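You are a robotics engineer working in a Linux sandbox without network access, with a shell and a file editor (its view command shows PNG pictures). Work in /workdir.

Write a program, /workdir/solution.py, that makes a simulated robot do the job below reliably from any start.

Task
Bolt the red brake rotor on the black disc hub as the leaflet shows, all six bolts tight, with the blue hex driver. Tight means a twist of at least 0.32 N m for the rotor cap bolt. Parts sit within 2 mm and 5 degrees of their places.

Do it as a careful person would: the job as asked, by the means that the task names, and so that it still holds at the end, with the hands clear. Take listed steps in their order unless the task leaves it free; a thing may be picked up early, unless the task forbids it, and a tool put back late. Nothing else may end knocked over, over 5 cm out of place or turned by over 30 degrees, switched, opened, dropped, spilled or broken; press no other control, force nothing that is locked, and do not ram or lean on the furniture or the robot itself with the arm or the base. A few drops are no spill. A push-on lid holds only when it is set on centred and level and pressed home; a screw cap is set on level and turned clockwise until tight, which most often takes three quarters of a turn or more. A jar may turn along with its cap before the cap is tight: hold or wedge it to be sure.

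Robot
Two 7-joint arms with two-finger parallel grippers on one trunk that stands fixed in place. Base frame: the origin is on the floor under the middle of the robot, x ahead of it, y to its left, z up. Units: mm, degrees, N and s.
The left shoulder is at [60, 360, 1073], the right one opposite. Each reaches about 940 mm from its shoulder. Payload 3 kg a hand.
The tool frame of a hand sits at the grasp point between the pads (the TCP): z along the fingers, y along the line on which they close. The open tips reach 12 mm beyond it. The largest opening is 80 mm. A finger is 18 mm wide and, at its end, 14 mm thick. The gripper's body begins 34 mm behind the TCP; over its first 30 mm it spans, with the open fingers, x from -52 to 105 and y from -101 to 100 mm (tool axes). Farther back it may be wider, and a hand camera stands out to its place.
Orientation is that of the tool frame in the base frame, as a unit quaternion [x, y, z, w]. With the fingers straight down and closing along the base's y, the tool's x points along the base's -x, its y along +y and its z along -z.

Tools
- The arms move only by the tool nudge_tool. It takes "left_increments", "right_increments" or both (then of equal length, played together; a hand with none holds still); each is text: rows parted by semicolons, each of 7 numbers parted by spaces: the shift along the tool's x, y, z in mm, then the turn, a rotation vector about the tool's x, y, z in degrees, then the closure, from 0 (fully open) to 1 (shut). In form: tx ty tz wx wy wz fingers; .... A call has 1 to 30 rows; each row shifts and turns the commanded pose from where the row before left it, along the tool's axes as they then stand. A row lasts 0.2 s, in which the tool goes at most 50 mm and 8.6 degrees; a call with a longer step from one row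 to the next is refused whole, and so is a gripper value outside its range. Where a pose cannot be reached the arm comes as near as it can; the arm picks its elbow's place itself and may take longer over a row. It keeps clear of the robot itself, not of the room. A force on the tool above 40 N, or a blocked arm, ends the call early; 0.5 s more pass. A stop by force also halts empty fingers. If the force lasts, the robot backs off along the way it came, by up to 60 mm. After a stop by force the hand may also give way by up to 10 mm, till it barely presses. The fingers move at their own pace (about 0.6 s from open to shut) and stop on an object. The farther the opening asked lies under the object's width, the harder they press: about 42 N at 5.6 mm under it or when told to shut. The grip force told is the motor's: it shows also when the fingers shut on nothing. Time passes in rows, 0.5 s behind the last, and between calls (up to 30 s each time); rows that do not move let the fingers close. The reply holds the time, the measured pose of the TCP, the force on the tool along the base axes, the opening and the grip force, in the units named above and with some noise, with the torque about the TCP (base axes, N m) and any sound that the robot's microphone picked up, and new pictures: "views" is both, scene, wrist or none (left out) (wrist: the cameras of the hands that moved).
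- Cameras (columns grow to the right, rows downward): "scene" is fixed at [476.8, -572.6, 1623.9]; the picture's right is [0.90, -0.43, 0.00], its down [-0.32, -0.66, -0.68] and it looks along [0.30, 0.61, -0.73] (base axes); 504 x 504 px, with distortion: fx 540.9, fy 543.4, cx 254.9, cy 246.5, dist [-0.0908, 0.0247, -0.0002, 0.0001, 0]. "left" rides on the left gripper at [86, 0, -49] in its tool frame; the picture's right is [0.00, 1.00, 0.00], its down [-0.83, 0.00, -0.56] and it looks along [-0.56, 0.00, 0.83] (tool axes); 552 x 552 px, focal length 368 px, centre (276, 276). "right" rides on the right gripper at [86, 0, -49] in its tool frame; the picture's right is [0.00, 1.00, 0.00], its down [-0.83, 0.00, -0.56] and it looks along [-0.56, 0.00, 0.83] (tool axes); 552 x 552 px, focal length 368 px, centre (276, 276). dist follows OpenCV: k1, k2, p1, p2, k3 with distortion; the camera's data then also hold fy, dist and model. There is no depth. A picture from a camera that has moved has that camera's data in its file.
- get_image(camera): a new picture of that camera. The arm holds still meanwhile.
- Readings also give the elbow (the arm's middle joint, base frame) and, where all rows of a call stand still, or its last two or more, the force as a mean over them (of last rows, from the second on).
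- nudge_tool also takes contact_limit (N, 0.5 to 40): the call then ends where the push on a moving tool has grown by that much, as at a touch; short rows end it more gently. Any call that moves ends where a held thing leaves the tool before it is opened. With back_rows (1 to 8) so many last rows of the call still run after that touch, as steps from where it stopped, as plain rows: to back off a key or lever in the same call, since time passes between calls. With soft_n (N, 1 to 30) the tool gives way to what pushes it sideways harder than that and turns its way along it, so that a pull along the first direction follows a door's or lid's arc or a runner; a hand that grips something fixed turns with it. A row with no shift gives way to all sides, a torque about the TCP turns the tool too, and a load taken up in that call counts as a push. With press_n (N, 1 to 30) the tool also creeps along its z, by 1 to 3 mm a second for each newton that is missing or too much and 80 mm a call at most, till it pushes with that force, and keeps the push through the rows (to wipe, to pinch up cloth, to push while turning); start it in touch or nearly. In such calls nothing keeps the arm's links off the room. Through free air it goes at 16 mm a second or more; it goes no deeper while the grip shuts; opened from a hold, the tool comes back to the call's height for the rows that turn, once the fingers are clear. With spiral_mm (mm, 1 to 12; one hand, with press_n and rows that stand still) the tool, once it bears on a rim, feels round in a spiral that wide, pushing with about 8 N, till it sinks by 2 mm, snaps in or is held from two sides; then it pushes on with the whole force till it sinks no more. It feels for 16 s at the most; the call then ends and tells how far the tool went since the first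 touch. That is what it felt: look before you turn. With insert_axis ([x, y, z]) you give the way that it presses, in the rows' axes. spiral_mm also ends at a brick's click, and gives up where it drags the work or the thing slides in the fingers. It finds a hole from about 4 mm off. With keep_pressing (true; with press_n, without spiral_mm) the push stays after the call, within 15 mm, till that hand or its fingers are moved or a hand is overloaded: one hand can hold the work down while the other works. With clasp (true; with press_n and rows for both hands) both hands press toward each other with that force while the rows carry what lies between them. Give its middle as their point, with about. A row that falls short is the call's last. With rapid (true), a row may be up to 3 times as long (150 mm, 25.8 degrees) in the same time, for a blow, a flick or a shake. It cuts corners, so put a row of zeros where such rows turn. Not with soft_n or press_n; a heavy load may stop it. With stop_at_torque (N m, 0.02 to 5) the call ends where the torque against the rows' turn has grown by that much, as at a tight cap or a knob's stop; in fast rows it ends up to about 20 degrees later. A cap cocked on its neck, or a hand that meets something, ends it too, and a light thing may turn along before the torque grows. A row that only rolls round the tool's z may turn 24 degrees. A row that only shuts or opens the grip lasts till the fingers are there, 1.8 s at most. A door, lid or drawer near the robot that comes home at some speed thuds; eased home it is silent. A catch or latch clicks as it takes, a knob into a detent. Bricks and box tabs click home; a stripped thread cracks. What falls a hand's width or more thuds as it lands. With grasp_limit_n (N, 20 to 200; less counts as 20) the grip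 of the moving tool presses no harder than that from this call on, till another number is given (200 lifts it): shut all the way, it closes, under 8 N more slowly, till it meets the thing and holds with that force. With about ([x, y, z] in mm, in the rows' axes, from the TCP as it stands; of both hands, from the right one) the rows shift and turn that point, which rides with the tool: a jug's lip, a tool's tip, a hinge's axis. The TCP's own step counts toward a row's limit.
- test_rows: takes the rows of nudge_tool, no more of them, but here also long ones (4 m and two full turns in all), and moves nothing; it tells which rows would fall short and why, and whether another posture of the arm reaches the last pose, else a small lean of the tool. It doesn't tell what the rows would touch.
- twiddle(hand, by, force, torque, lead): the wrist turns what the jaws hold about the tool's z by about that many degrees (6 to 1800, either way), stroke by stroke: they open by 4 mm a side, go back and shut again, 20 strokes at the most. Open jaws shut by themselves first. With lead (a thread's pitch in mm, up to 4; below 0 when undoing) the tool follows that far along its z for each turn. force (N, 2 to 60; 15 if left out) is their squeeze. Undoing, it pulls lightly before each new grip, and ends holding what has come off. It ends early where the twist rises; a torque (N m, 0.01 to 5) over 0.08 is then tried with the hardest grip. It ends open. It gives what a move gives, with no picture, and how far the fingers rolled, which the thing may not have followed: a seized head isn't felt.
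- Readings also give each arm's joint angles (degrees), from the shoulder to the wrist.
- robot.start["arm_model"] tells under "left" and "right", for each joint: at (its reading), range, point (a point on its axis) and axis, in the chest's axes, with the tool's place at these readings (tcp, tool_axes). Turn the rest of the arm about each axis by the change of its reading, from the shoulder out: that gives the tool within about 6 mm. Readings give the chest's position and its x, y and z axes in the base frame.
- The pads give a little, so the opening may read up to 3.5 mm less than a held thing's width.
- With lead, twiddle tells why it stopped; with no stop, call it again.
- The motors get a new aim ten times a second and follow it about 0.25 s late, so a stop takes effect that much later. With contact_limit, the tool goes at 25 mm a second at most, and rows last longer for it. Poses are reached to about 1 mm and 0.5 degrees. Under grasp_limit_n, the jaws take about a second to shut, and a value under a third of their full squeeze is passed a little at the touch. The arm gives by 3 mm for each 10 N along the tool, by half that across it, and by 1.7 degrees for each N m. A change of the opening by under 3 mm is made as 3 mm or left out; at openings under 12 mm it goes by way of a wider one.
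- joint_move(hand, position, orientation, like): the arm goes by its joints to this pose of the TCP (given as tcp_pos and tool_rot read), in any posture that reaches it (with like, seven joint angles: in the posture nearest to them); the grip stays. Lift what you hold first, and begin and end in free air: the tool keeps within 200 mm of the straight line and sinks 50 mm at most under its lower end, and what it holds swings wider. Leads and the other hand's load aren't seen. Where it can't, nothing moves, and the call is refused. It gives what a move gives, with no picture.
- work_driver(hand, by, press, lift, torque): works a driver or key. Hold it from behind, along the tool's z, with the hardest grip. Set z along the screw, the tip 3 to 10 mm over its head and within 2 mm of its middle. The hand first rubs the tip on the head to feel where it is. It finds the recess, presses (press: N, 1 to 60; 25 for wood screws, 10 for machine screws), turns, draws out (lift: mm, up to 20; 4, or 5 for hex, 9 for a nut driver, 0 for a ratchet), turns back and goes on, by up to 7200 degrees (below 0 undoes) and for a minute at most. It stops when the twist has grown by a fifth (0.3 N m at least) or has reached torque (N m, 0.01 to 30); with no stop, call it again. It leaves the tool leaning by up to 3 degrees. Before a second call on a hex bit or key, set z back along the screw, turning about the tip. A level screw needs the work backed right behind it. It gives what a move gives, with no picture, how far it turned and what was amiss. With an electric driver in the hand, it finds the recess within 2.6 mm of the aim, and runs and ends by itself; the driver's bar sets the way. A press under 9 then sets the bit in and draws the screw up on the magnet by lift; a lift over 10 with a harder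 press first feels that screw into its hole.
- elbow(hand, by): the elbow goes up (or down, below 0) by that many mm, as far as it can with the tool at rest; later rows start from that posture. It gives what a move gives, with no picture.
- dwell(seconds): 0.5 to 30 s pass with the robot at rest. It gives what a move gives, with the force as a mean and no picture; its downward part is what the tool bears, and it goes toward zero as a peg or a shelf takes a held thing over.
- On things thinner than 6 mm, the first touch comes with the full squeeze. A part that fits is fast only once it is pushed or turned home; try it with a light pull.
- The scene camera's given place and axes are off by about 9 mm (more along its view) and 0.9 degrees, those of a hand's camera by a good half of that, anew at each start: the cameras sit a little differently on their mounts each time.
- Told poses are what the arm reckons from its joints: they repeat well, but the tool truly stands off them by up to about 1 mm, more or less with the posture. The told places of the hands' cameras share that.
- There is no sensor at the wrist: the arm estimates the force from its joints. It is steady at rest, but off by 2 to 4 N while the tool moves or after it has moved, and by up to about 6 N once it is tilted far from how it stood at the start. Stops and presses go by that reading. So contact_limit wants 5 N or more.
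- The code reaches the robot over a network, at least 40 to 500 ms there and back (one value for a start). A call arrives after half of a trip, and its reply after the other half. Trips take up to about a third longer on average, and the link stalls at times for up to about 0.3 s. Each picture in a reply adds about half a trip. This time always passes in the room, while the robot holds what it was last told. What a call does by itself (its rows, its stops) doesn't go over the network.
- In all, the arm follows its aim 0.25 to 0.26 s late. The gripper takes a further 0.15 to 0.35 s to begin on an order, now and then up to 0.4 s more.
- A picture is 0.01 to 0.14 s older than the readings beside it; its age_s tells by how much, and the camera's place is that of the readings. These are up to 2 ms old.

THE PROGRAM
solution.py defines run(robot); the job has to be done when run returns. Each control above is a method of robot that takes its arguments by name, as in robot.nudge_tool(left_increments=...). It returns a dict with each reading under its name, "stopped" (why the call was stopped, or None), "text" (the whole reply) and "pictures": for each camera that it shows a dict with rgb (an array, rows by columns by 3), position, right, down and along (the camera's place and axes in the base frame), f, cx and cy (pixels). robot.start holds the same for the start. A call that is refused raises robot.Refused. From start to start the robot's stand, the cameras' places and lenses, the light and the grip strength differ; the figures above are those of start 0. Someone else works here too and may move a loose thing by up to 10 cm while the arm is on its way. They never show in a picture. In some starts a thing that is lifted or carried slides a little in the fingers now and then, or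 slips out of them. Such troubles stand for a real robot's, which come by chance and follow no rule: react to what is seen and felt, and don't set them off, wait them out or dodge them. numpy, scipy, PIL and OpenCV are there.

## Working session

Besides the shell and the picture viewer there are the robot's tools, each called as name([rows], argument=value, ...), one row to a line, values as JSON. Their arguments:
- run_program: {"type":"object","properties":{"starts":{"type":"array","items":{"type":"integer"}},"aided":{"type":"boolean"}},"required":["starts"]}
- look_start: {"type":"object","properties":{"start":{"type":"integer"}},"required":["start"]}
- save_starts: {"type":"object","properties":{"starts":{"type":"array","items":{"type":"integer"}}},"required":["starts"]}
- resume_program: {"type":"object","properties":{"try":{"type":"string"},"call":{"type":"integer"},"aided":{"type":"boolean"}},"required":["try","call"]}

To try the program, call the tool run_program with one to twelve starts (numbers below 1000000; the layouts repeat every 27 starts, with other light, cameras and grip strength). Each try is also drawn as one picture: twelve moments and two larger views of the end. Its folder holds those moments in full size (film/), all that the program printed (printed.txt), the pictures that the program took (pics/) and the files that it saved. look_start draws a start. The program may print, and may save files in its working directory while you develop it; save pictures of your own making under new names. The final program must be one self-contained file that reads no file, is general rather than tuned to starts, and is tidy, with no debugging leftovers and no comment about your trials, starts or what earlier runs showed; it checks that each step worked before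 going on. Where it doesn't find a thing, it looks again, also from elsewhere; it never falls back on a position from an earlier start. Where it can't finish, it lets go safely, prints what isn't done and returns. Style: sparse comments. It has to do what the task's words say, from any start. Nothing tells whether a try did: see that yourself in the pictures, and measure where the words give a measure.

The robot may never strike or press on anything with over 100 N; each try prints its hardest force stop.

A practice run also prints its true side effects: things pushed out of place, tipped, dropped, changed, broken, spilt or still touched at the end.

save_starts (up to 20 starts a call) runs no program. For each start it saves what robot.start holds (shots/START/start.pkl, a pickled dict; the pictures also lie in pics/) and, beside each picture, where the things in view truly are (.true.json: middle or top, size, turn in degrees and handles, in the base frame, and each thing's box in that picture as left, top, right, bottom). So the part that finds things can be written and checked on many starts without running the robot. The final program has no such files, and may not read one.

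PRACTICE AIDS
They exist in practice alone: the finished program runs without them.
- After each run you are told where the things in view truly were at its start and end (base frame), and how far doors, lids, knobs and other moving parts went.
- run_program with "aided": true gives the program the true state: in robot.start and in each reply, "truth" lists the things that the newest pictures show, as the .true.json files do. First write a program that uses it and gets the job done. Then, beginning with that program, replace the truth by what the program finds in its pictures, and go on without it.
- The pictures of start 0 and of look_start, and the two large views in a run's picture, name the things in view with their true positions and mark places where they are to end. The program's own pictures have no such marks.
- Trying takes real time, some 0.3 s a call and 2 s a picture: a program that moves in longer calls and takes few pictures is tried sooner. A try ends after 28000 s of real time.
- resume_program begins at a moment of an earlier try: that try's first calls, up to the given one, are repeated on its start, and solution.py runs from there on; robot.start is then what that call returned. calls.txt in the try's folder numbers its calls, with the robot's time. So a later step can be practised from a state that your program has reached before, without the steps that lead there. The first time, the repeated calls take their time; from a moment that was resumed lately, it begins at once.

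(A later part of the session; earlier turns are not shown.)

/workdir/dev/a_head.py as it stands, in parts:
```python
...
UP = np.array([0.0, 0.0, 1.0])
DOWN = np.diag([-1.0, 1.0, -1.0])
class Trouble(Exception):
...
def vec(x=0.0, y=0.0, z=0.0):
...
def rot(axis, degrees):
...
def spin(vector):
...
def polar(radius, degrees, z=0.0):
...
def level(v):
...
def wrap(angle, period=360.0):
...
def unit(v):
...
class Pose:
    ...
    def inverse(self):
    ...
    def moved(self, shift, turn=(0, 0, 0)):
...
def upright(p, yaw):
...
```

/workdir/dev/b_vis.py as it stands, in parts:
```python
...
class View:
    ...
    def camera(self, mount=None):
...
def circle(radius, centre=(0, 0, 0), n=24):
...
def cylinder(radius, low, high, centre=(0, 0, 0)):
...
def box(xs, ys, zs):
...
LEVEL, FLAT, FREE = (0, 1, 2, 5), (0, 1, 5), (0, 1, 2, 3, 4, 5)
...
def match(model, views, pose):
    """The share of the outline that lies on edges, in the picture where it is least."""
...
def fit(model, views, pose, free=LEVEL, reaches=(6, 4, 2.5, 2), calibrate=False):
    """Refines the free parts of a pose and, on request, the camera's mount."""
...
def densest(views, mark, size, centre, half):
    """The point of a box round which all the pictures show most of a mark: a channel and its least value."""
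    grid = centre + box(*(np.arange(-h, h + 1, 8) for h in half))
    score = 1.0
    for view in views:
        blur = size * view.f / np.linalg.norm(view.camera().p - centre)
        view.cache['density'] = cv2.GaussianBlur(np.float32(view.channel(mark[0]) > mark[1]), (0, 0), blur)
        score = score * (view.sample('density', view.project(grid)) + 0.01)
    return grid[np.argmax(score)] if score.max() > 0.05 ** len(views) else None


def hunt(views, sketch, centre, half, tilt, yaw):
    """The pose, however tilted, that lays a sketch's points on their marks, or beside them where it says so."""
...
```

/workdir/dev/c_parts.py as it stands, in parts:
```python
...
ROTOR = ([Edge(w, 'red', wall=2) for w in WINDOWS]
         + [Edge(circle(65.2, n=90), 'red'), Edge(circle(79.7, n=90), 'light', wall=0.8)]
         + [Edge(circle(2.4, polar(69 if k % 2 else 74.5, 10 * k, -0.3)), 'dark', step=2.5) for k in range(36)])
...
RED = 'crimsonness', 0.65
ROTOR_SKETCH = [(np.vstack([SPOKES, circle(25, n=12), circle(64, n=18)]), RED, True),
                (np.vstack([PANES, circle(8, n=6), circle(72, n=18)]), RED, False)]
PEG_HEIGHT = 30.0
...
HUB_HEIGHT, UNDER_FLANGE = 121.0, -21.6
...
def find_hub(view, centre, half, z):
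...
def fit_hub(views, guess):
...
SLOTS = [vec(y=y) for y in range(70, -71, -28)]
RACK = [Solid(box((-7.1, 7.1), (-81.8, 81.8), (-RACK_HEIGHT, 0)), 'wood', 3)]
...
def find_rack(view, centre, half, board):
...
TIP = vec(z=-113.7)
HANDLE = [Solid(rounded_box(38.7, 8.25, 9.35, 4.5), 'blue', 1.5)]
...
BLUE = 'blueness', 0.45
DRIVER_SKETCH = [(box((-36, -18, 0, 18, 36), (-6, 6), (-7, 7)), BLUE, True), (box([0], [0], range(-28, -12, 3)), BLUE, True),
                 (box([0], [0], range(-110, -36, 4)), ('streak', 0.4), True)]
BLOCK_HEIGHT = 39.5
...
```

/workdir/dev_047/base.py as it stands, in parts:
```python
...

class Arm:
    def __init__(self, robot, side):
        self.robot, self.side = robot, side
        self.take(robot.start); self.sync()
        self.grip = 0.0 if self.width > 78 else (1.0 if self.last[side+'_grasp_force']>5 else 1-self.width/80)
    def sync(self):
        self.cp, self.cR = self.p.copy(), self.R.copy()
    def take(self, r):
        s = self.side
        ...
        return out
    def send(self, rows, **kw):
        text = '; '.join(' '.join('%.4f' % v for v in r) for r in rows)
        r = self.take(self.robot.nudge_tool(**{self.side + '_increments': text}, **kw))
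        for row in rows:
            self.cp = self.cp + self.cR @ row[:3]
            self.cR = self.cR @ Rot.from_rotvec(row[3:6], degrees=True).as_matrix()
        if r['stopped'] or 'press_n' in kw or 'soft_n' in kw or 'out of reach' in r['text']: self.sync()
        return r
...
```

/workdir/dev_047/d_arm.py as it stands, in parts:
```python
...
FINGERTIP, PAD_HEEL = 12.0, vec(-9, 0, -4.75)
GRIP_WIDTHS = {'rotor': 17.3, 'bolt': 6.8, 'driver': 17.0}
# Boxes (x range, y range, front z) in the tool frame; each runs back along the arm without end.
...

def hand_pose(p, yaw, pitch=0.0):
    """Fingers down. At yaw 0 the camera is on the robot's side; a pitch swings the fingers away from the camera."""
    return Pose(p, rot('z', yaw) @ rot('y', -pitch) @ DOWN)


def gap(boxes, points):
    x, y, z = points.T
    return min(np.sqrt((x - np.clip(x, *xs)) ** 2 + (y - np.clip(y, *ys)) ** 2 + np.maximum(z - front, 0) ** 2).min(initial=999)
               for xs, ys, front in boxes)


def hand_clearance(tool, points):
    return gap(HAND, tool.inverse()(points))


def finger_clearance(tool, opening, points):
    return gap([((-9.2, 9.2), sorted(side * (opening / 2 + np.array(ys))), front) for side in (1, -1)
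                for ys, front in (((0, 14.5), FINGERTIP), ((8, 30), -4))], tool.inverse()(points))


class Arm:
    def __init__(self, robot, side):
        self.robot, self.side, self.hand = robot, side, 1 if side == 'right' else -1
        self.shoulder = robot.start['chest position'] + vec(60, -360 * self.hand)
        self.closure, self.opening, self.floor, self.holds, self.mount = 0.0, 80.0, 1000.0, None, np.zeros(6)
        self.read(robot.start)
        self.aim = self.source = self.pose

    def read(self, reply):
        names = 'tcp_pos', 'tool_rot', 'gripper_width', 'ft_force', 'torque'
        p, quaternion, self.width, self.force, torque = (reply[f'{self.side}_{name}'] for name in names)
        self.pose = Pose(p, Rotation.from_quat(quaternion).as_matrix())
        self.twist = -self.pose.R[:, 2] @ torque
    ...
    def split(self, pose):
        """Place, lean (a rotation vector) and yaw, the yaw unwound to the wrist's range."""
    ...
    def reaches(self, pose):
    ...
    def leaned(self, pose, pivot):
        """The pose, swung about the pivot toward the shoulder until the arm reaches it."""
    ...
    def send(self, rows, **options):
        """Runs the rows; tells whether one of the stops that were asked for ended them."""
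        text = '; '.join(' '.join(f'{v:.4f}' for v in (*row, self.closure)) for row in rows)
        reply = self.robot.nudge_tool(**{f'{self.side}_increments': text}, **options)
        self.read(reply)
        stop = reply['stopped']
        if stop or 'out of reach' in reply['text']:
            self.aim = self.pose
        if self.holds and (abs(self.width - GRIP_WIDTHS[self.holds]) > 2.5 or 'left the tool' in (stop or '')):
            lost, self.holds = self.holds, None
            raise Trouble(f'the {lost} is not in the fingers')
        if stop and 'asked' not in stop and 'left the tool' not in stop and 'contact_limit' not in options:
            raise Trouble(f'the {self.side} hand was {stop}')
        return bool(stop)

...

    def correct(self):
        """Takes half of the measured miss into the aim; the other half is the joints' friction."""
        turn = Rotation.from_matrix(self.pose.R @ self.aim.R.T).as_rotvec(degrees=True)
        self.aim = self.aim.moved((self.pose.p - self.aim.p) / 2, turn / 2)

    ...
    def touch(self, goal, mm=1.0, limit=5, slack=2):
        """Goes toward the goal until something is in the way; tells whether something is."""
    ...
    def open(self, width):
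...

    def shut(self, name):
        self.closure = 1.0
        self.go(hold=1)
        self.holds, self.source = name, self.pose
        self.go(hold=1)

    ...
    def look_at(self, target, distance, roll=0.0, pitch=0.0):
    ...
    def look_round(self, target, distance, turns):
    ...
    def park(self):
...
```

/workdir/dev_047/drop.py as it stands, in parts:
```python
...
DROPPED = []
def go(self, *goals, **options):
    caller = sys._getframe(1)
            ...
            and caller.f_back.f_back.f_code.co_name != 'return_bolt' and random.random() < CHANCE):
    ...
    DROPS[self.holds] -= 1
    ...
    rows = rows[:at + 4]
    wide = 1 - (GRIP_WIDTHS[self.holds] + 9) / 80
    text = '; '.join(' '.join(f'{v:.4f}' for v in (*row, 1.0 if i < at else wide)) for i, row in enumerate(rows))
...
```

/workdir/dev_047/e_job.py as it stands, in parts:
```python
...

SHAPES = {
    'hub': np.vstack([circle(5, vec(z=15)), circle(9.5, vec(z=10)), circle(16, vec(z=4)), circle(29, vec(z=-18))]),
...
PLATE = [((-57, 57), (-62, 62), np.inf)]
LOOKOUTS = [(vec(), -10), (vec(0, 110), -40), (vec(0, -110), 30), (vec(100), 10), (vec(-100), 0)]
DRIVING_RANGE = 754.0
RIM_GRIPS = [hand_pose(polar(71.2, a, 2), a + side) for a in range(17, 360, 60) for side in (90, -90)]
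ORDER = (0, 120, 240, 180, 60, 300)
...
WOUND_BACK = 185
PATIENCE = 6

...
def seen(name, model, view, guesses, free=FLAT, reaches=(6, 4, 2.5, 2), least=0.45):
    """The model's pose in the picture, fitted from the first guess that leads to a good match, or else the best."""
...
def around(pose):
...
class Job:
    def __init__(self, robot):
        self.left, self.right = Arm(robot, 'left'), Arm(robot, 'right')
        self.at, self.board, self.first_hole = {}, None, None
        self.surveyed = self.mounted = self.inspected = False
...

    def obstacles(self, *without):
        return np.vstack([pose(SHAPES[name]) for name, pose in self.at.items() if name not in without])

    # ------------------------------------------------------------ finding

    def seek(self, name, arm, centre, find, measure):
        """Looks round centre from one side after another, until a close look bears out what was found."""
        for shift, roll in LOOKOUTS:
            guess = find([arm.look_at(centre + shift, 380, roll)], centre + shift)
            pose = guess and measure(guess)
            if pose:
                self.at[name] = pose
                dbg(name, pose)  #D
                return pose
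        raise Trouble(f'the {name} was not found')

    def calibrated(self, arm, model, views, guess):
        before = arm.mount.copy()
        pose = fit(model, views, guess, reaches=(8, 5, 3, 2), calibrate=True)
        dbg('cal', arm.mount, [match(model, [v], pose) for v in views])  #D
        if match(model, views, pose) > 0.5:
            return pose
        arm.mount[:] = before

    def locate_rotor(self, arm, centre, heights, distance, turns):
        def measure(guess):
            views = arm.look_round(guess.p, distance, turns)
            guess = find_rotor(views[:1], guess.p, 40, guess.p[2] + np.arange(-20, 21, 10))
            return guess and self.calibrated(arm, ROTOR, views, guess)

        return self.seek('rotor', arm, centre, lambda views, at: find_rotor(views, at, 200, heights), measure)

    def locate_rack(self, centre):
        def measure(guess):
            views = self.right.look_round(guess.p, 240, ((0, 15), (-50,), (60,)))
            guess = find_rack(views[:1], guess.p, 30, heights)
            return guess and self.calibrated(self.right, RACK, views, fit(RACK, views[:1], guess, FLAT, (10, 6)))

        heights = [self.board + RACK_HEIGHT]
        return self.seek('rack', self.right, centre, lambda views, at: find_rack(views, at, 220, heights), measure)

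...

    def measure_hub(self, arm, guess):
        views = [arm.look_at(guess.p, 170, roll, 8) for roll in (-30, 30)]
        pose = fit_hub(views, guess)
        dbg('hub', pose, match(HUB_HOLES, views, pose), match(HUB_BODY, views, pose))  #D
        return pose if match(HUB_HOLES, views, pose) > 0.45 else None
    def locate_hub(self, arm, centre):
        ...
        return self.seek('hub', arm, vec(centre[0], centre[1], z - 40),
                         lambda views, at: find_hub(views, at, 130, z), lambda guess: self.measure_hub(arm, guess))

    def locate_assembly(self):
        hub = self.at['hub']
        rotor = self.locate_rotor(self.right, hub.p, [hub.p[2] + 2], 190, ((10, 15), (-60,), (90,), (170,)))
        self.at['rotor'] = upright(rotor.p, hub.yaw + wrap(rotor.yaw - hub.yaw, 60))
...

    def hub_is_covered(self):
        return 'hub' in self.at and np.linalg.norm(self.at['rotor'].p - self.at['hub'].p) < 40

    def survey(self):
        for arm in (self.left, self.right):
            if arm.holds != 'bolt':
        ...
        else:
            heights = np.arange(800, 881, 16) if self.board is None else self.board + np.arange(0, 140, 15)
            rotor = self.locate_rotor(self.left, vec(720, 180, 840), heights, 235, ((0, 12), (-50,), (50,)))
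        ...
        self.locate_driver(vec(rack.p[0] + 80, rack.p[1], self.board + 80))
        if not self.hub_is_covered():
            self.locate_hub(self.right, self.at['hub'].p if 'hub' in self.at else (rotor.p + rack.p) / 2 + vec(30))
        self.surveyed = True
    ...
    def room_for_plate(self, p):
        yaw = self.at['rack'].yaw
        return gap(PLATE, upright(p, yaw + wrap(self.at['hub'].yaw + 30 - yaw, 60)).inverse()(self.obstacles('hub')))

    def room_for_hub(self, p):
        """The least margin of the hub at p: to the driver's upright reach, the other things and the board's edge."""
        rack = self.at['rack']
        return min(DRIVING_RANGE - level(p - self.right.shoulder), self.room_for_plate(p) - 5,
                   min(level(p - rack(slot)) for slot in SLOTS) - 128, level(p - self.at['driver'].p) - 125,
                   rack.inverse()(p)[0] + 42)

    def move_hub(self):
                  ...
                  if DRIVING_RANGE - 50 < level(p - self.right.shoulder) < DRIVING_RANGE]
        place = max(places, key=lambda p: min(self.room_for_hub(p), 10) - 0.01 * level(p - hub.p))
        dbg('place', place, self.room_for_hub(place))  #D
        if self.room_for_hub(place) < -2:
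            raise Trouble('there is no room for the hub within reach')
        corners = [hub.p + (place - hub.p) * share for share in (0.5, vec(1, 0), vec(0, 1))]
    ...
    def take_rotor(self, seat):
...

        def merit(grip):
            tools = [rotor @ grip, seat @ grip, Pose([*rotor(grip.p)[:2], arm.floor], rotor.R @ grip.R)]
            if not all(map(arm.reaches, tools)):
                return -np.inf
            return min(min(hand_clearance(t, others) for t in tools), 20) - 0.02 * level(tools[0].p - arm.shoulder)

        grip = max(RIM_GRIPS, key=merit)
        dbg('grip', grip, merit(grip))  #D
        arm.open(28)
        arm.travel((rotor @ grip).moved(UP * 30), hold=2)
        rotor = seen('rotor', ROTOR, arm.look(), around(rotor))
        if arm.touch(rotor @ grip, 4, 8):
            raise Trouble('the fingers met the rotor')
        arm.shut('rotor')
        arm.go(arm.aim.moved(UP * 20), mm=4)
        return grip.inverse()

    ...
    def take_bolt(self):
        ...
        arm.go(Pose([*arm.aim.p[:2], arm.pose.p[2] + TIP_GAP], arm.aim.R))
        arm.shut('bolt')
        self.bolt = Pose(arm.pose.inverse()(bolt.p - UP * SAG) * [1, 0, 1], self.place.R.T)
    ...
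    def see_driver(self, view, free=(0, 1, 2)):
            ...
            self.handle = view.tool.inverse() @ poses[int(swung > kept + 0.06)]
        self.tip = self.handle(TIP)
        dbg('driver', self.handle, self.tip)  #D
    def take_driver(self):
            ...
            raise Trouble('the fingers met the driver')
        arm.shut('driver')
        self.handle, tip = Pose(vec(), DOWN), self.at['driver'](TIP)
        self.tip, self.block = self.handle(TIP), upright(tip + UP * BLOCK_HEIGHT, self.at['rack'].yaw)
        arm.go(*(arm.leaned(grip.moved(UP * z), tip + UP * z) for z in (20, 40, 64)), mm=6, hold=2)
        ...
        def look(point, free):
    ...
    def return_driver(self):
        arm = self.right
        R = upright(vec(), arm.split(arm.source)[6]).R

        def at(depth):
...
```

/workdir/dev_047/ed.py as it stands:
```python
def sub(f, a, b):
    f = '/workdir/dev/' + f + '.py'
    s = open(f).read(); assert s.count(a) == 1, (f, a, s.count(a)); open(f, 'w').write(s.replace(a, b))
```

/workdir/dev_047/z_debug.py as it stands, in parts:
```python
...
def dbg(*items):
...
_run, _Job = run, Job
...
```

View /workdir/shots/163/pics/000_scene.png

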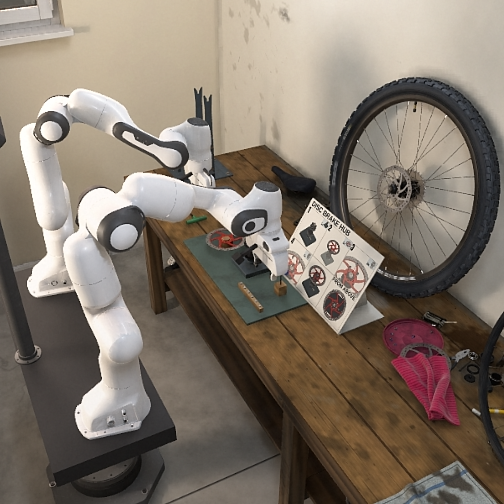

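```bash
cd /workdir && cat > /tmp/e.py <<'E'
exec(open('/workdir/dev/ed.py').read())
def between(f, a, b, new):
    p = f'/workdir/dev/{f}.py'; s = open(p).read(); i = s.index(a); j = s.index(b, i); open(p, 'w').write(s[:i] + new + s[j:])
open('/workdir/dev/ed.py', 'a').write('''def between(f, a, b, new):
    p = f'/workdir/dev/{f}.py'; s = open(p).read(); assert s.count(a) == 1, (a, s.count(a)); i = s.index(a); j = s.index(b, i); open(p, 'w').write(s[:i] + new + s[j:])
''')
between('d_arm', 'GRIP_WIDTHS =', 'def hand_pose', '''GRIP_WIDTHS = {'rotor': (14.8, 19.8), 'bolt': (4.3, 9.3), 'driver': (14.5, 19.5), 'fallen driver': (1.5, 20), 'fallen bolt': (2, 14)}
# Boxes in the tool frame: the palm, the block on its back, the camera, the wrist and its knob.
HAND = [((-22, 22), (-104, 104), (-112, -34)), ((-52, 0), (-18, 18), (-85, -38)), ((0, 105), (-15, 15), (-104, -38)),
        ((-44, 44), (-44, 44), (-400, -100)), ((-75, -20), (-75, -20), (-150, -105))]
CORNERS = np.vstack([box(xs, ys, zs[1:]) for xs, ys, zs in HAND])


''')
between('d_arm', 'def gap(', 'class Arm', '''def gap(boxes, points):
    return min(np.linalg.norm(points - np.clip(points, *np.transpose(b)), axis=1).min(initial=999) for b in boxes)


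def swept(boxes):
    """The room that these boxes of the tool take on their way in along the fingers."""
    return [(xs, ys, (-400, zs[1])) for xs, ys, zs in boxes]


def fingers(opening):
    return [((-9.2, 9.2), sorted(side * (opening / 2 + np.array(ys))), (-34, front)) for side in (1, -1)
            for ys, front in (((0, 14.5), FINGERTIP), ((8, 30), -4))]


def hand_clearance(tool, points):
    return gap(swept(HAND), tool.inverse()(points))


def finger_clearance(tool, opening, points):
    return gap(swept(fingers(opening)), tool.inverse()(points))


def lowest_fingertip(tool, opening):
    return tool(box((-9, 9), (-opening / 2 - 14, opening / 2 + 14), [FINGERTIP]))[:, 2].min()


''')
sub('d_arm', '''        self.read(robot.start)
''', '''        self.load = vec()
        self.read(robot.start)
''')
sub('d_arm', '''        text = '; '.join(' '.join(f'{v:.4f}' for v in (*row, self.closure)) for row in rows)
        reply = self.robot.nudge_tool(**{f'{self.side}_increments': text}, **options)
''', '''        reply = self.robot.nudge_tool(**self.increments(rows), **options)
''')
sub('d_arm', '''    def send(self''', '''    def increments(self, rows):
        return {f'{self.side}_increments': '; '.join(' '.join(f'{v:.4f}' for v in (*row, self.closure)) for row in rows)}

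    def send(self''')
sub('d_arm', "if self.holds and (abs(self.width - GRIP_WIDTHS[self.holds]) > 2.5 or 'left the tool' in (stop or '')):",
   "if self.holds and (np.clip(self.width, *GRIP_WIDTHS[self.holds]) != self.width or 'left the tool' in (stop or '')):")
between('d_arm', '    def go(self', '    def correct', '''    def path(self, goals, mm, degrees):
        """Poses in small steps from the aim through the goals, and the rows that lead to them."""
        poses, start = [self.aim], self.split(self.aim)
        for end in map(self.split, goals):
            step = end - start
            n = int(np.ceil(max(np.linalg.norm(step[:3]) / mm, np.linalg.norm(step[3:]) / degrees) - 1e-3))
            poses += [Pose(s[:3], spin(s[3:6]) @ rot('z', s[6]) @ DOWN) for s in np.linspace(start, end, n + 1)[1:]]
            start = end
        steps = [a.inverse() @ b for a, b in zip(poses, poses[1:])]
        return poses, [[*step.p, *Rotation.from_matrix(step.R).as_rotvec(degrees=True)] for step in steps]

    def go(self, *goals, mm=45.0, degrees=8.0, hold=0, **options):
        poses, rows = self.path(goals, mm, degrees)
        rows += [[0] * 6] * hold
        for first in range(0, len(rows), 30):
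            self.aim = poses[min(first + 30, len(poses) - 1)]
            if self.send(rows[first:first + 30], **options):
                return True
        return False

    def raised(self, pose):
        """The pose drawn back along the fingers, or lifted if they lie flat, until hand and load clear everything."""
        hanging = np.vstack([CORNERS, vec(z=FINGERTIP), self.load if self.holds else vec()])
        back = -pose.R[:, 2] if pose.tilt < 45 else UP
        return self.leaned(pose.moved(back / back[2] * max(0, self.floor - pose(hanging)[:, 2].min())), pose.p)

    def travel(self, goal, **options):
        self.go(self.raised(self.aim), self.raised(goal), goal, **options)

    def manages(self, *goals):
        """Asks the robot whether the arm can travel to these poses in turn."""
        stations = [pose for goal in goals for pose in (self.raised(goal), goal, self.raised(goal))]
        _, rows = self.path([self.raised(self.aim), *stations[:-1]], 150, 35)
        return len(rows) <= 30 and self.robot.test_rows(**self.increments(rows))['text'].startswith('every row')

''')
sub('d_arm', '''    def shut(self, name):''', '''    def shut(self, name, points):''')
sub('d_arm', "self.holds, self.source = name, self.pose", "self.holds, self.source, self.load = name, self.pose, self.pose.inverse()(points)")
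sub('d_arm', "self.closure, self.opening, self.floor, self.holds, self.mount = 0.0, 80.0, 1000.0", "self.closure, self.opening, self.floor, self.holds, self.mount = 0.0, 80.0, 988.0")

between('e_job', 'SHAPES = {', 'LOOKOUTS', '''PLATE = [((-57, 57), (-62, 62), (-400, 400))]
LEAFLET = np.vstack([box([63 + z / 2], range(-270, 151, 15), [z - 48]) for z in range(0, 266, 15)])
SHAPES = {
    'hub': np.vstack([circle(r, vec(z=z)) for r, z in ((5, 15), (9.5, 10), (16, 4), (18, -90))]
                     + [circle(29, vec(z=z)) for z in range(-72, 0, 11)]
                     + [box(np.linspace(-57, 57, 17), np.linspace(-62, 62, 17), [-107]) @ rot('z', -30)]),
    'rotor': np.vstack([circle(r, n=r) for r in (80, 65, 50, 35)]),
    'peg': np.vstack([cylinder(23, -20, -2), circle(12, vec(z=4))]),
    'rack': box((-7, 7), np.linspace(-82, 82, 25), (2, -10)),
    'driver': np.vstack([box(range(-39, 40, 6), (-8, 8), (-9.5, 9.5)), box([0], [0], range(-114, -9, 6))]),
    'block': np.vstack([box(*[range(-16, 17, 8)] * 2, (0, -20)), LEAFLET])}
''')
sub('e_job', "RIM_GRIPS = [hand_pose(polar(71.2, a, 2), a + side) for a in range(17, 360, 60) for side in (90, -90)]",
   "RIM_GRIPS = [hand_pose(polar(71.2, a, z), a + side) for z in (2, 6, 9.7) for a in range(17, 360, 60) for side in (90, -90)]")
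between('e_job', '    def obstacles', '    def measure_hub', '''    def obstacles(self, *without):
        return np.vstack([pose(SHAPES[name]) for name, pose in self.at.items() if name not in without])

    def room(self, tool, opening, points):
        """The margin by which the hand clears these points and the board, here and on its way."""
        way = [tool.moved(UP * z) for z in ((0,) if tool.tilt < 45 else (0, 30, 60, 90))]
        body = min(*(hand_clearance(t, points) - 3 for t in way), tool(CORNERS)[:, 2].min() - self.board)
        return min(body - 3, finger_clearance(tool, opening, points) - 1)

    # ------------------------------------------------------------ finding

    def seek(self, name, arm, centre, find, measure):
        """Looks round centre from one side after another, until a close look bears out what was found."""
        views = []
        for shift, roll in LOOKOUTS:
            views.append(arm.look_at(centre + shift, 380, roll))
            guess = find(views, centre + shift)
            pose = guess and measure(guess)
            if pose:
                self.at[name] = pose
                dbg(name, pose)  #D
                return pose
        raise Trouble(f'the {name} was not found')

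    def seek_colour(self, name, arm, centre, mark, size, measure):
        def find(views, at):
            return len(views) > 1 and densest(views[-2:], mark, size, vec(at[0], at[1], centre[2]), (240, 240, 72))

        return self.seek(name, arm, centre, find, measure)

    def calibrated(self, arm, model, views, guess):
        before = arm.mount.copy()
        pose = fit(model, views, guess, reaches=(8, 5, 3, 2), calibrate=True)
        dbg('cal', arm.mount, [match(model, [v], pose) for v in views])  #D
        if match(model, views, pose) > 0.5:
            return pose
        arm.mount[:] = before

    def locate_rotor(self, arm, centre, distance, turns):
        def measure(guess):
            views = arm.look_round(guess.p, distance, turns)
            guess = densest(views, RED, 30, guess.p, (48, 48, 48))
            guess = guess and hunt(views, ROTOR_SKETCH, guess.p, 30, 80, 40)
            dbg('hunted', guess)  #D
            if self.board is None or self.mounted:
                return guess and self.calibrated(arm, ROTOR, views, upright(guess.p, guess.yaw))
            if guess:
                facing = sorted(views, key=lambda v: unit(guess.p - v.camera().p) @ guess.R[:, 2])[:2]
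                pose = fit(ROTOR, facing, guess, FREE)
                return pose if match(ROTOR, facing, pose) > 0.45 else None

        return self.seek_colour('rotor', arm, centre, RED, 30, measure)

    def locate_rack(self, centre):
        def measure(guess):
            views = self.right.look_round(guess.p, 240, ((0, 15), (-50,), (60,)))
            guess = find_rack(views[0], guess.p, 30, self.board)
            guess = guess and fit(RACK, views[:1], guess, FLAT, (10, 6))
            if 'rack' not in self.at:
                return guess and self.calibrated(self.right, RACK, views, guess)
            pose = guess and fit(RACK, views, guess, FLAT)
            return pose if pose and match(RACK, views, pose) > 0.4 else None

        return self.seek('rack', self.right, centre, lambda views, at: find_rack(views[-1], at, 220, self.board), measure)

    def locate_driver(self, centre):
        def measure(guess):
            views = self.right.look_round(guess.p, 190, ((70,), (10,)))
            guess = densest(views, BLUE, 15, guess.p, (40, 40, 40))
            pose = guess and fit(HANDLE, views, hunt(views, DRIVER_SKETCH[:1], guess.p, 25, 0, 100), reaches=(10, 6, 3, 2))
            dbg('handle', pose, pose and match(HANDLE, views, pose))  #D
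            return pose if pose and match(HANDLE, views, pose) > 0.5 else None

        return self.seek_colour('driver', self.right, centre, BLUE, 15, measure)

''')
sub('e_job', '''        pose = fit_hub(views, guess)
''', '''        pose, square = fit_hub(views, guess), self.at['rack'].yaw - 30
        pose = upright(pose.p, square + wrap(pose.yaw - square, 60))
''')
sub('e_job', "find_hub(views, at, 130, z)", "find_hub(views[-1], at, 130, z)")
sub('e_job', "self.locate_rotor(self.right, hub.p, [hub.p[2] + 2], 190,", "self.locate_rotor(self.right, hub.p, 190,")
between('e_job', '    def hub_is_covered', '    def survey', '''    def hub_is_covered(self):
        offset = self.at['rotor'].p - self.at['hub'].p if 'hub' in self.at else vec(np.inf)
        return level(offset) < 90 and offset[2] > -25

''')
between('e_job', '            heights = np.arange(800', '        if not self.hub_is_covered():\n            self.locate_hub', '''            rotor = self.locate_rotor(self.left, vec(720, 130, 870), 235, ((0, 12), (-50,), (50,)))
            self.board = self.at.setdefault('peg', rotor).p[2] - PEG_HEIGHT
            self.left.floor = self.right.floor = self.board + HUB_HEIGHT + 38
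            self.left.park()
        rack = self.locate_rack(vec(700, -170, self.board))
        driver = self.locate_driver(vec(rack.p[0] + 80, rack.p[1], self.board + 60))
        self.home = self.home or driver
        self.at.setdefault('block', upright(driver(TIP) + UP * BLOCK_HEIGHT, rack.yaw))
''')
sub('e_job', "self.at, self.board, self.first_hole = {}, None, None", "self.at, self.board, self.home, self.first_hole = {}, None, None, None")
sub('e_job', '''        yaw = self.at['rack'].yaw
        return gap(PLATE, upright(p, yaw + wrap(self.at['hub'].yaw + 30 - yaw, 60)).inverse()(self.obstacles('hub')))
''', '''        return gap(PLATE, upright(p, self.at['hub'].yaw + 30).inverse()(self.obstacles('hub')))
''')
sub('e_job', '''        return min(DRIVING_RANGE - level(p - self.right.shoulder), self.room_for_plate(p) - 5,
                   min(level(p - rack(slot)) for slot in SLOTS) - 128, level(p - self.at['driver'].p) - 125,
                   rack.inverse()(p)[0] + 42)
''', '''        return min(DRIVING_RANGE - level(p - self.right.shoulder), min(level(p - rack(slot)) for slot in SLOTS) - 128,
                   level(p - self.at['block'].p) - 125, rack.inverse()(p)[0] + 42)
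''')
sub('e_job', '''        place = max(places, key=lambda p: min(self.room_for_hub(p), 10) - 0.01 * level(p - hub.p))
        dbg('place', place, self.room_for_hub(place))  #D
        if self.room_for_hub(place) < -2:
''', '''        margins = [min(self.room_for_hub(p), self.room_for_plate(p) - 5, 10) for p in places]
        margin, place = max(zip(margins, places), key=lambda pair: pair[0] - 0.01 * level(pair[1] - hub.p))
        dbg('place', place, margin)  #D
        if margin < -2:
''')
between('e_job', '        def merit(grip):', "        if arm.touch(rotor @ grip, 4, 8):", '''        def merit(grip):
            pick, place = rotor @ grip, seat @ grip
            if not (arm.reaches(pick) and arm.reaches(place)) or lowest_fingertip(pick, 28) < self.board - 1:
                return -np.inf
            room = min(self.room(pick, 28, others), self.room(place, 28, others), 12)
            return room - 0.02 * level(pick.p - arm.shoulder) - grip.p[2] - 100 * (room < 0)

        arm.open(28)
        grips = sorted(RIM_GRIPS, key=merit, reverse=True)
        grip = next((g for g in grips if merit(g) > -100 and arm.manages(rotor @ g, seat @ g)), None)
        dbg('grip', grip, grip and merit(grip), merit(grips[0]))  #D
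        if not grip:
            raise Trouble('there is no room for the hand at the rotor')
        arm.travel(rotor @ grip.moved(UP * 30), hold=2)
        rotor = seen('rotor', ROTOR, arm.look(), around(rotor), FREE)
''')
sub('e_job', '''        arm.shut('rotor')
        arm.go(arm.aim.moved(UP * 20), mm=4)
''', '''        arm.shut('rotor', rotor(circle(80)))
        arm.go(arm.aim.moved(rotor.R[:, 2] * 20), mm=4)
''')
sub('e_job', "arm.shut('bolt')", "arm.shut('bolt', bolt.p)")
sub('e_job', "arm.shut('driver')", "arm.shut('driver', self.at['driver'](TIP))")
sub('e_job', "self.tip, self.block = self.handle(TIP), upright(tip + UP * BLOCK_HEIGHT, self.at['rack'].yaw)", "self.tip = self.handle(TIP)")
s = open('dev/e_job.py').read().replace('self.block', "self.at['block']"); open('dev/e_job.py', 'w').write(s)
sub('e_job', "        R = upright(vec(), arm.split(arm.source)[6]).R\n", "        yaw = arm.split(arm.source)[6]\n        R = rot('z', yaw + wrap(self.home.yaw - yaw, 180))\n")
sub('b_vis', "return grid[np.argmax(score)] if", "return Pose(grid[np.argmax(score)]) if")
sub('e_job', "PATIENCE = 6", "PATIENCE = 10")
s = open('dev/drop.py').read().replace("(GRIP_WIDTHS[self.holds] + 9)", "(GRIP_WIDTHS[self.holds][1] + 6.5)"); open('dev/drop.py', 'w').write(s)
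E
python3 /tmp/e.py && cat > dev/h_rotor1.py <<'E'
DROPS = {'rotor': 1}
_next = _Job.next_step
_Job.next_step = lambda job: None if job.mounted and job.surveyed else _next(job)
E
./build.sh dev/drop.py dev/h_rotor1.py
```

```text
1425 solution.py
```

run_program(starts=[163,165], aided=true)

```text
start 163: the program ran to its end; ended at 215 s after 132 calls; force stops 0; side effects: none; picture: runs/049_start163/film.png
truly, at the start (base frame, mm): red brake rotor middle [660.0, 190.0, 838.0], turned -70.0 degrees; rotor cap bolt middle [590.0, -108.0, 825.0], turned -90.0 degrees; rotor cap bolt middle [590.0, -136.0, 825.0], turned -90.0 degrees; rotor cap bolt middle [590.0, -164.0, 825.0], turned -90.0 degrees; rotor cap bolt middle [590.0, -192.0, 825.0], turned -90.0 degrees; rotor cap bolt middle [590.0, -220.0, 825.0], turned -90.0 degrees; blue hex driver middle [700.0, -170.0, 871.0], turned -90.0 degrees; black disc hub middle [685.0, 20.0, 877.0], turned -90.0 degrees; rotor job board middle [640.0, 20.0, 824.0], turned -90.0 degrees; rotor leaflet middle [860.0, -230.0, 933.0], turned -90.0 degrees; green star driver middle [630.0, 479.0, 806.0], turned -90.0 degrees
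truly, at the end (base frame, mm): red brake rotor middle [685.0, 20.0, 931.0], turned -90.0 degrees; rotor cap bolt middle [590.0, -80.0, 825.0], turned -90.0 degrees; rotor cap bolt middle [590.0, -108.0, 825.0], turned -90.0 degrees; rotor cap bolt middle [590.0, -136.0, 825.0], turned -90.0 degrees; rotor cap bolt middle [590.0, -164.0, 825.0], turned -90.0 degrees; rotor cap bolt middle [590.0, -192.0, 825.0], turned -90.0 degrees; rotor cap bolt middle [590.0, -220.0, 825.0], turned -90.0 degrees; blue hex driver middle [700.0, -170.0, 871.0], turned -90.0 degrees
truly, parts that move: mountain bike axle turns from 0 (shut) to 360 (open) degrees: -0 at the start, -0 to -0 on the way, -0 at the end
mount_rotor: the rotor is not in the fingers
at call 52 84.7
Not done: 0 of the 6 bolts are in and 0 are tight.

start 165: the program ran to its end; ended at 816 s after 512 calls; force stops 0; side effects: none; picture: runs/049_start165/film.png
truly, at the start (base frame, mm): red brake rotor middle [710.0, 140.0, 838.0], turned -70.0 degrees; rotor cap bolt middle [640.0, -130.0, 825.0], turned -90.0 degrees; rotor cap bolt middle [640.0, -158.0, 825.0], turned -90.0 degrees; rotor cap bolt middle [640.0, -186.0, 825.0], turned -90.0 degrees; rotor cap bolt middle [640.0, -214.0, 825.0], turned -90.0 degrees; rotor cap bolt middle [640.0, -242.0, 825.0], turned -90.0 degrees; rotor cap bolt middle [640.0, -270.0, 825.0], turned -90.0 degrees; blue hex driver middle [750.0, -220.0, 871.0], turned -90.0 degrees; green star driver middle [680.0, 429.0, 806.0], turned -90.0 degrees; black disc hub middle [735.0, -30.0, 877.0], turned -90.0 degrees; rotor job board middle [690.0, -30.0, 824.0], turned -90.0 degrees; rotor leaflet middle [910.0, -280.0, 933.0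], turned -90.0 degrees
truly, at the end (base frame, mm): red brake rotor middle [774.0, 127.0, 825.0], turned 76.0 degrees; rotor cap bolt middle [640.0, -130.0, 825.0], turned -90.0 degrees; rotor cap bolt middle [640.0, -158.0, 825.0], turned -90.0 degrees; rotor cap bolt middle [640.0, -186.0, 825.0], turned -90.0 degrees; rotor cap bolt middle [640.0, -214.0, 825.0], turned -90.0 degrees; rotor cap bolt middle [640.0, -242.0, 825.0], turned -90.0 degrees; rotor cap bolt middle [640.0, -270.0, 825.0], turned -90.0 degrees; green star driver middle [680.0, 429.0, 806.0], turned -90.0 degrees
mount_rotor: the rotor is not in the fingers
at call 52 86.5
mount_rotor: the rotor is not in the fingers
at call 103 165.1
mount_rotor: the rotor is not in the fingers
at call 154 244.8
mount_rotor: the fingers met the rotor
at call 204 324.6
mount_rotor: the rotor is not in the fingers
at call 255 403.8
mount_rotor: the fingers met the rotor
at call 305 483.5
mount_rotor: the fingers met the rotor
at call 355 565.3
mount_rotor: the fingers met the rotor
at call 405 647.0
mount_rotor: the rotor is not in the fingers
at call 456 726.4
mount_rotor: the fingers met the rotor
at call 506 806.8
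Not done: the rotor is not on the hub and no bolt is in.
```

```bash
cd /workdir && grep -v '^ *[0-9]* *[0-9.]*     [lr] go.* g 0\.[0-9]* *$\|    look\|handle\|seen hub' runs/049_start165/trace.txt | sed -n '/DROPPED/,$p' | grep -v "TRUE black\|TRUE blue\|NOW bl" | head -70 | cut -c1-190
```

```text
  51   84.7 DROPPED rotor 8 12 <664.90 -13.70 963.30 y76.93 t0.11>
  52   86.5     l go 2 <665.00 -13.40 963.50 y76.93 t0.11> e [0.1 0.3 0.2] f [1.30 0.80 -0.70] tw 0.07 w 0.00 g 16.40  
  52   86.5 ##### TROUBLE the rotor is not in the fingers
  52   86.5 ===== trouble
  53   86.5         NOW red brake rotor [762.00 123.00 829.00] 73.00 160 [794.00 864.00]
  54   86.5         NOW red brake rotor [762.00 123.00 829.00] 73.00 160 [794.00 864.00]
  60   96.4         TRUE red brake rotor [762.00 123.00 829.00] 73.00 160 [794.00 864.00]
  68  109.1 hunted <761.38 123.27 827.68 y-11.57 t21.03>
  68  109.1 rotor <762.08 123.28 828.49 y-8.17 t20.41>
  77  126.9 rack <640.31 -199.27 825.76 y-0.13 t0.00>
  85  139.3 driver <750.09 -219.10 922.01 y89.85 t0.00>
  91  147.0 hub <734.88 -28.86 929.73 y-30.05 t0.00> 0.98 0.64
  91  147.0 hub <734.88 -28.86 929.73 y-30.05 t0.00>
  91  147.0 ===== survey
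  96  156.7 hub <735.28 -29.26 929.21 y-30.01 t0.00> 0.98 0.65
  98  157.9 grip <-68.09 -20.82 6.00 y107.00 t0.00> -18.13 -18.13
 100  160.5 seen rotor <761.63 124.05 828.14 y-8.00 t20.35> 0.58 moved [-0.45  0.77 -0.35] tried 0
 102  164.2     l go 1 <697.80 111.60 858.30 y98.81 t20.40> e [-0.02 -0.63  0.26] f [1.40 0.10 -0.70] tw 0.15 w 0.00 g 15.70  
 103  165.1     l go 1 <697.80 111.60 858.20 y98.81 t20.40> e [-0.02 -0.63  0.16] f [1.50 0.20 -0.70] tw 0.13 w 0.00 g 16.20  
 103  165.1 ##### TROUBLE the rotor is not in the fingers
 103  165.1 ===== trouble
 104  165.1         NOW red brake rotor [762.00 122.00 832.00] 69.00 164 [801.00 862.00]
 105  165.1         NOW red brake rotor [762.00 122.00 832.00] 69.00 164 [801.00 862.00]
 111  175.1         TRUE red brake rotor [764.00 123.00 828.00] 72.00 160 [794.00 862.00]
 119  188.1 hunted <764.34 124.23 827.02 y-12.83 t19.81>
 119  188.1 rotor <764.34 123.94 827.75 y-8.95 t19.75>
 128  205.6 rack <640.34 -199.65 825.76 y-0.17 t0.00>
 136  217.9 driver <750.13 -219.48 922.00 y89.80 t0.00>
 142  225.7 hub <735.00 -29.48 929.60 y-30.13 t0.00> 0.98 0.63
 142  225.7 hub <735.00 -29.48 929.60 y-30.13 t0.00>
 142  225.7 ===== survey
 147  236.2 hub <735.51 -29.28 929.31 y-29.99 t0.00> 0.98 0.67
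 149  237.4 grip <-68.09 -20.82 6.00 y107.00 t0.00> -19.46 -19.46
 151  240.1 seen rotor <763.87 123.93 827.66 y-8.91 t19.70> 0.59 moved [-0.46 -0.   -0.09] tried 0
 153  243.9     l go 1 <700.00 112.90 856.60 y97.55 t19.42> e [ 0.47 -0.25 -0.2 ] f [1.60 0.20 -0.10] tw 0.00 w 0.00 g 16.70  
 154  244.8     l go 1 <700.00 112.90 856.80 y97.55 t19.42> e [ 0.47 -0.25  0.  ] f [1.70 0.20 -0.10] tw -0.02 w 0.00 g 16.80  
 154  244.8 ##### TROUBLE the rotor is not in the fingers
 154  244.8 ===== trouble
 155  244.8         NOW red brake rotor [764.00 122.00 831.00] 68.00 164 [801.00 861.00]
 156  244.8         NOW red brake rotor [764.00 122.00 831.00] 68.00 164 [801.00 861.00]
 170  268.2 hunted <764.82 123.72 827.31 y-12.68 t19.70>
 170  268.2 rotor <764.92 123.98 827.78 y-9.30 t19.63>
 179  285.4 rack <640.35 -199.40 825.76 y-0.13 t0.00>
 187  297.8 driver <750.09 -219.58 922.02 y89.83 t0.00>
 193  305.5 hub <735.13 -29.39 929.30 y-30.12 t0.00> 0.98 0.64
 193  305.5 hub <735.13 -29.39 929.30 y-30.12 t0.00>
 193  305.5 ===== survey
 198  315.4 hub <735.48 -29.47 929.59 y-29.96 t0.00> 1.00 0.67
 200  316.6 grip <-52.07 48.56 2.00 y47.00 t0.00> -15.24 -15.24
 202  320.6 seen rotor <764.26 123.62 827.63 y-9.30 t19.73> 0.63 moved [-0.65 -0.36 -0.16] tried 0
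 203  323.2     l go 8 <726.70 179.50 855.00 y40.04 t19.37> e [0. 0. 0.] f [1.70 0.90 1.40] tw -0.17 w 27.90 g 0.20 stopped in row 8 (left hand): the force on the tool changed by as much as 
 204  324.6     l go 3 <726.90 179.50 854.70 y39.77 t19.75> e [0. 0. 0.] f [2.60 1.70 1.70] tw -0.03 w 27.90 g 0.10 stopped in row 3 (left hand): the force on the tool changed by as much as 
 204  324.6 ##### TROUBLE the fingers met the rotor
 204  324.6 ===== trouble
 205  324.6         NOW red brake rotor [765.00 124.00 829.00] 74.00 161 [793.00 866.00]
 206  324.6         NOW red brake rotor [765.00 124.00 829.00] 74.00 161 [793.00 866.00]
 212  335.3         TRUE red brake rotor [765.00 124.00 828.00] 73.00 160 [795.00 861.00]
 220  348.3 hunted <765.30 124.48 826.97 y-11.30 t19.65>
 220  348.3 rotor <765.37 124.39 827.82 y-7.72 t19.53>
 229  365.6 rack <640.31 -199.29 825.76 y-0.13 t0.00>
 237  377.8 driver <749.84 -219.80 922.49 y-90.21 t0.00>
 243  385.6 hub <735.01 -29.55 929.57 y-30.11 t0.00> 0.98 0.65
 243  385.6 hub <735.01 -29.55 929.57 y-30.11 t0.00>
 243  385.6 ===== survey
 248  395.4 hub <735.26 -29.44 929.83 y-29.98 t0.00> 1.00 0.67
 250  396.6 grip <-68.09 -20.82 9.70 y107.00 t0.00> -20.22 -20.22
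 252  399.2 seen rotor <765.14 124.39 827.71 y-7.68 t19.46> 0.59 moved [-0.23 -0.   -0.12] tried 0
 254  402.9     l go 1 <701.60 112.50 859.50 y98.52 t19.94> e [-0.48  0.42 -0.39] f [0.60 -0.40 -0.60] tw 0.03 w 0.00 g 16.00  
 255  403.8     l go 1 <701.60 112.40 859.50 y98.52 t19.94> e [-0.48  0.32 -0.39] f [0.60 -0.40 -0.80] tw 0.02 w 0.00 g 16.60  
 255  403.8 ##### TROUBLE the rotor is not in the fingers
```

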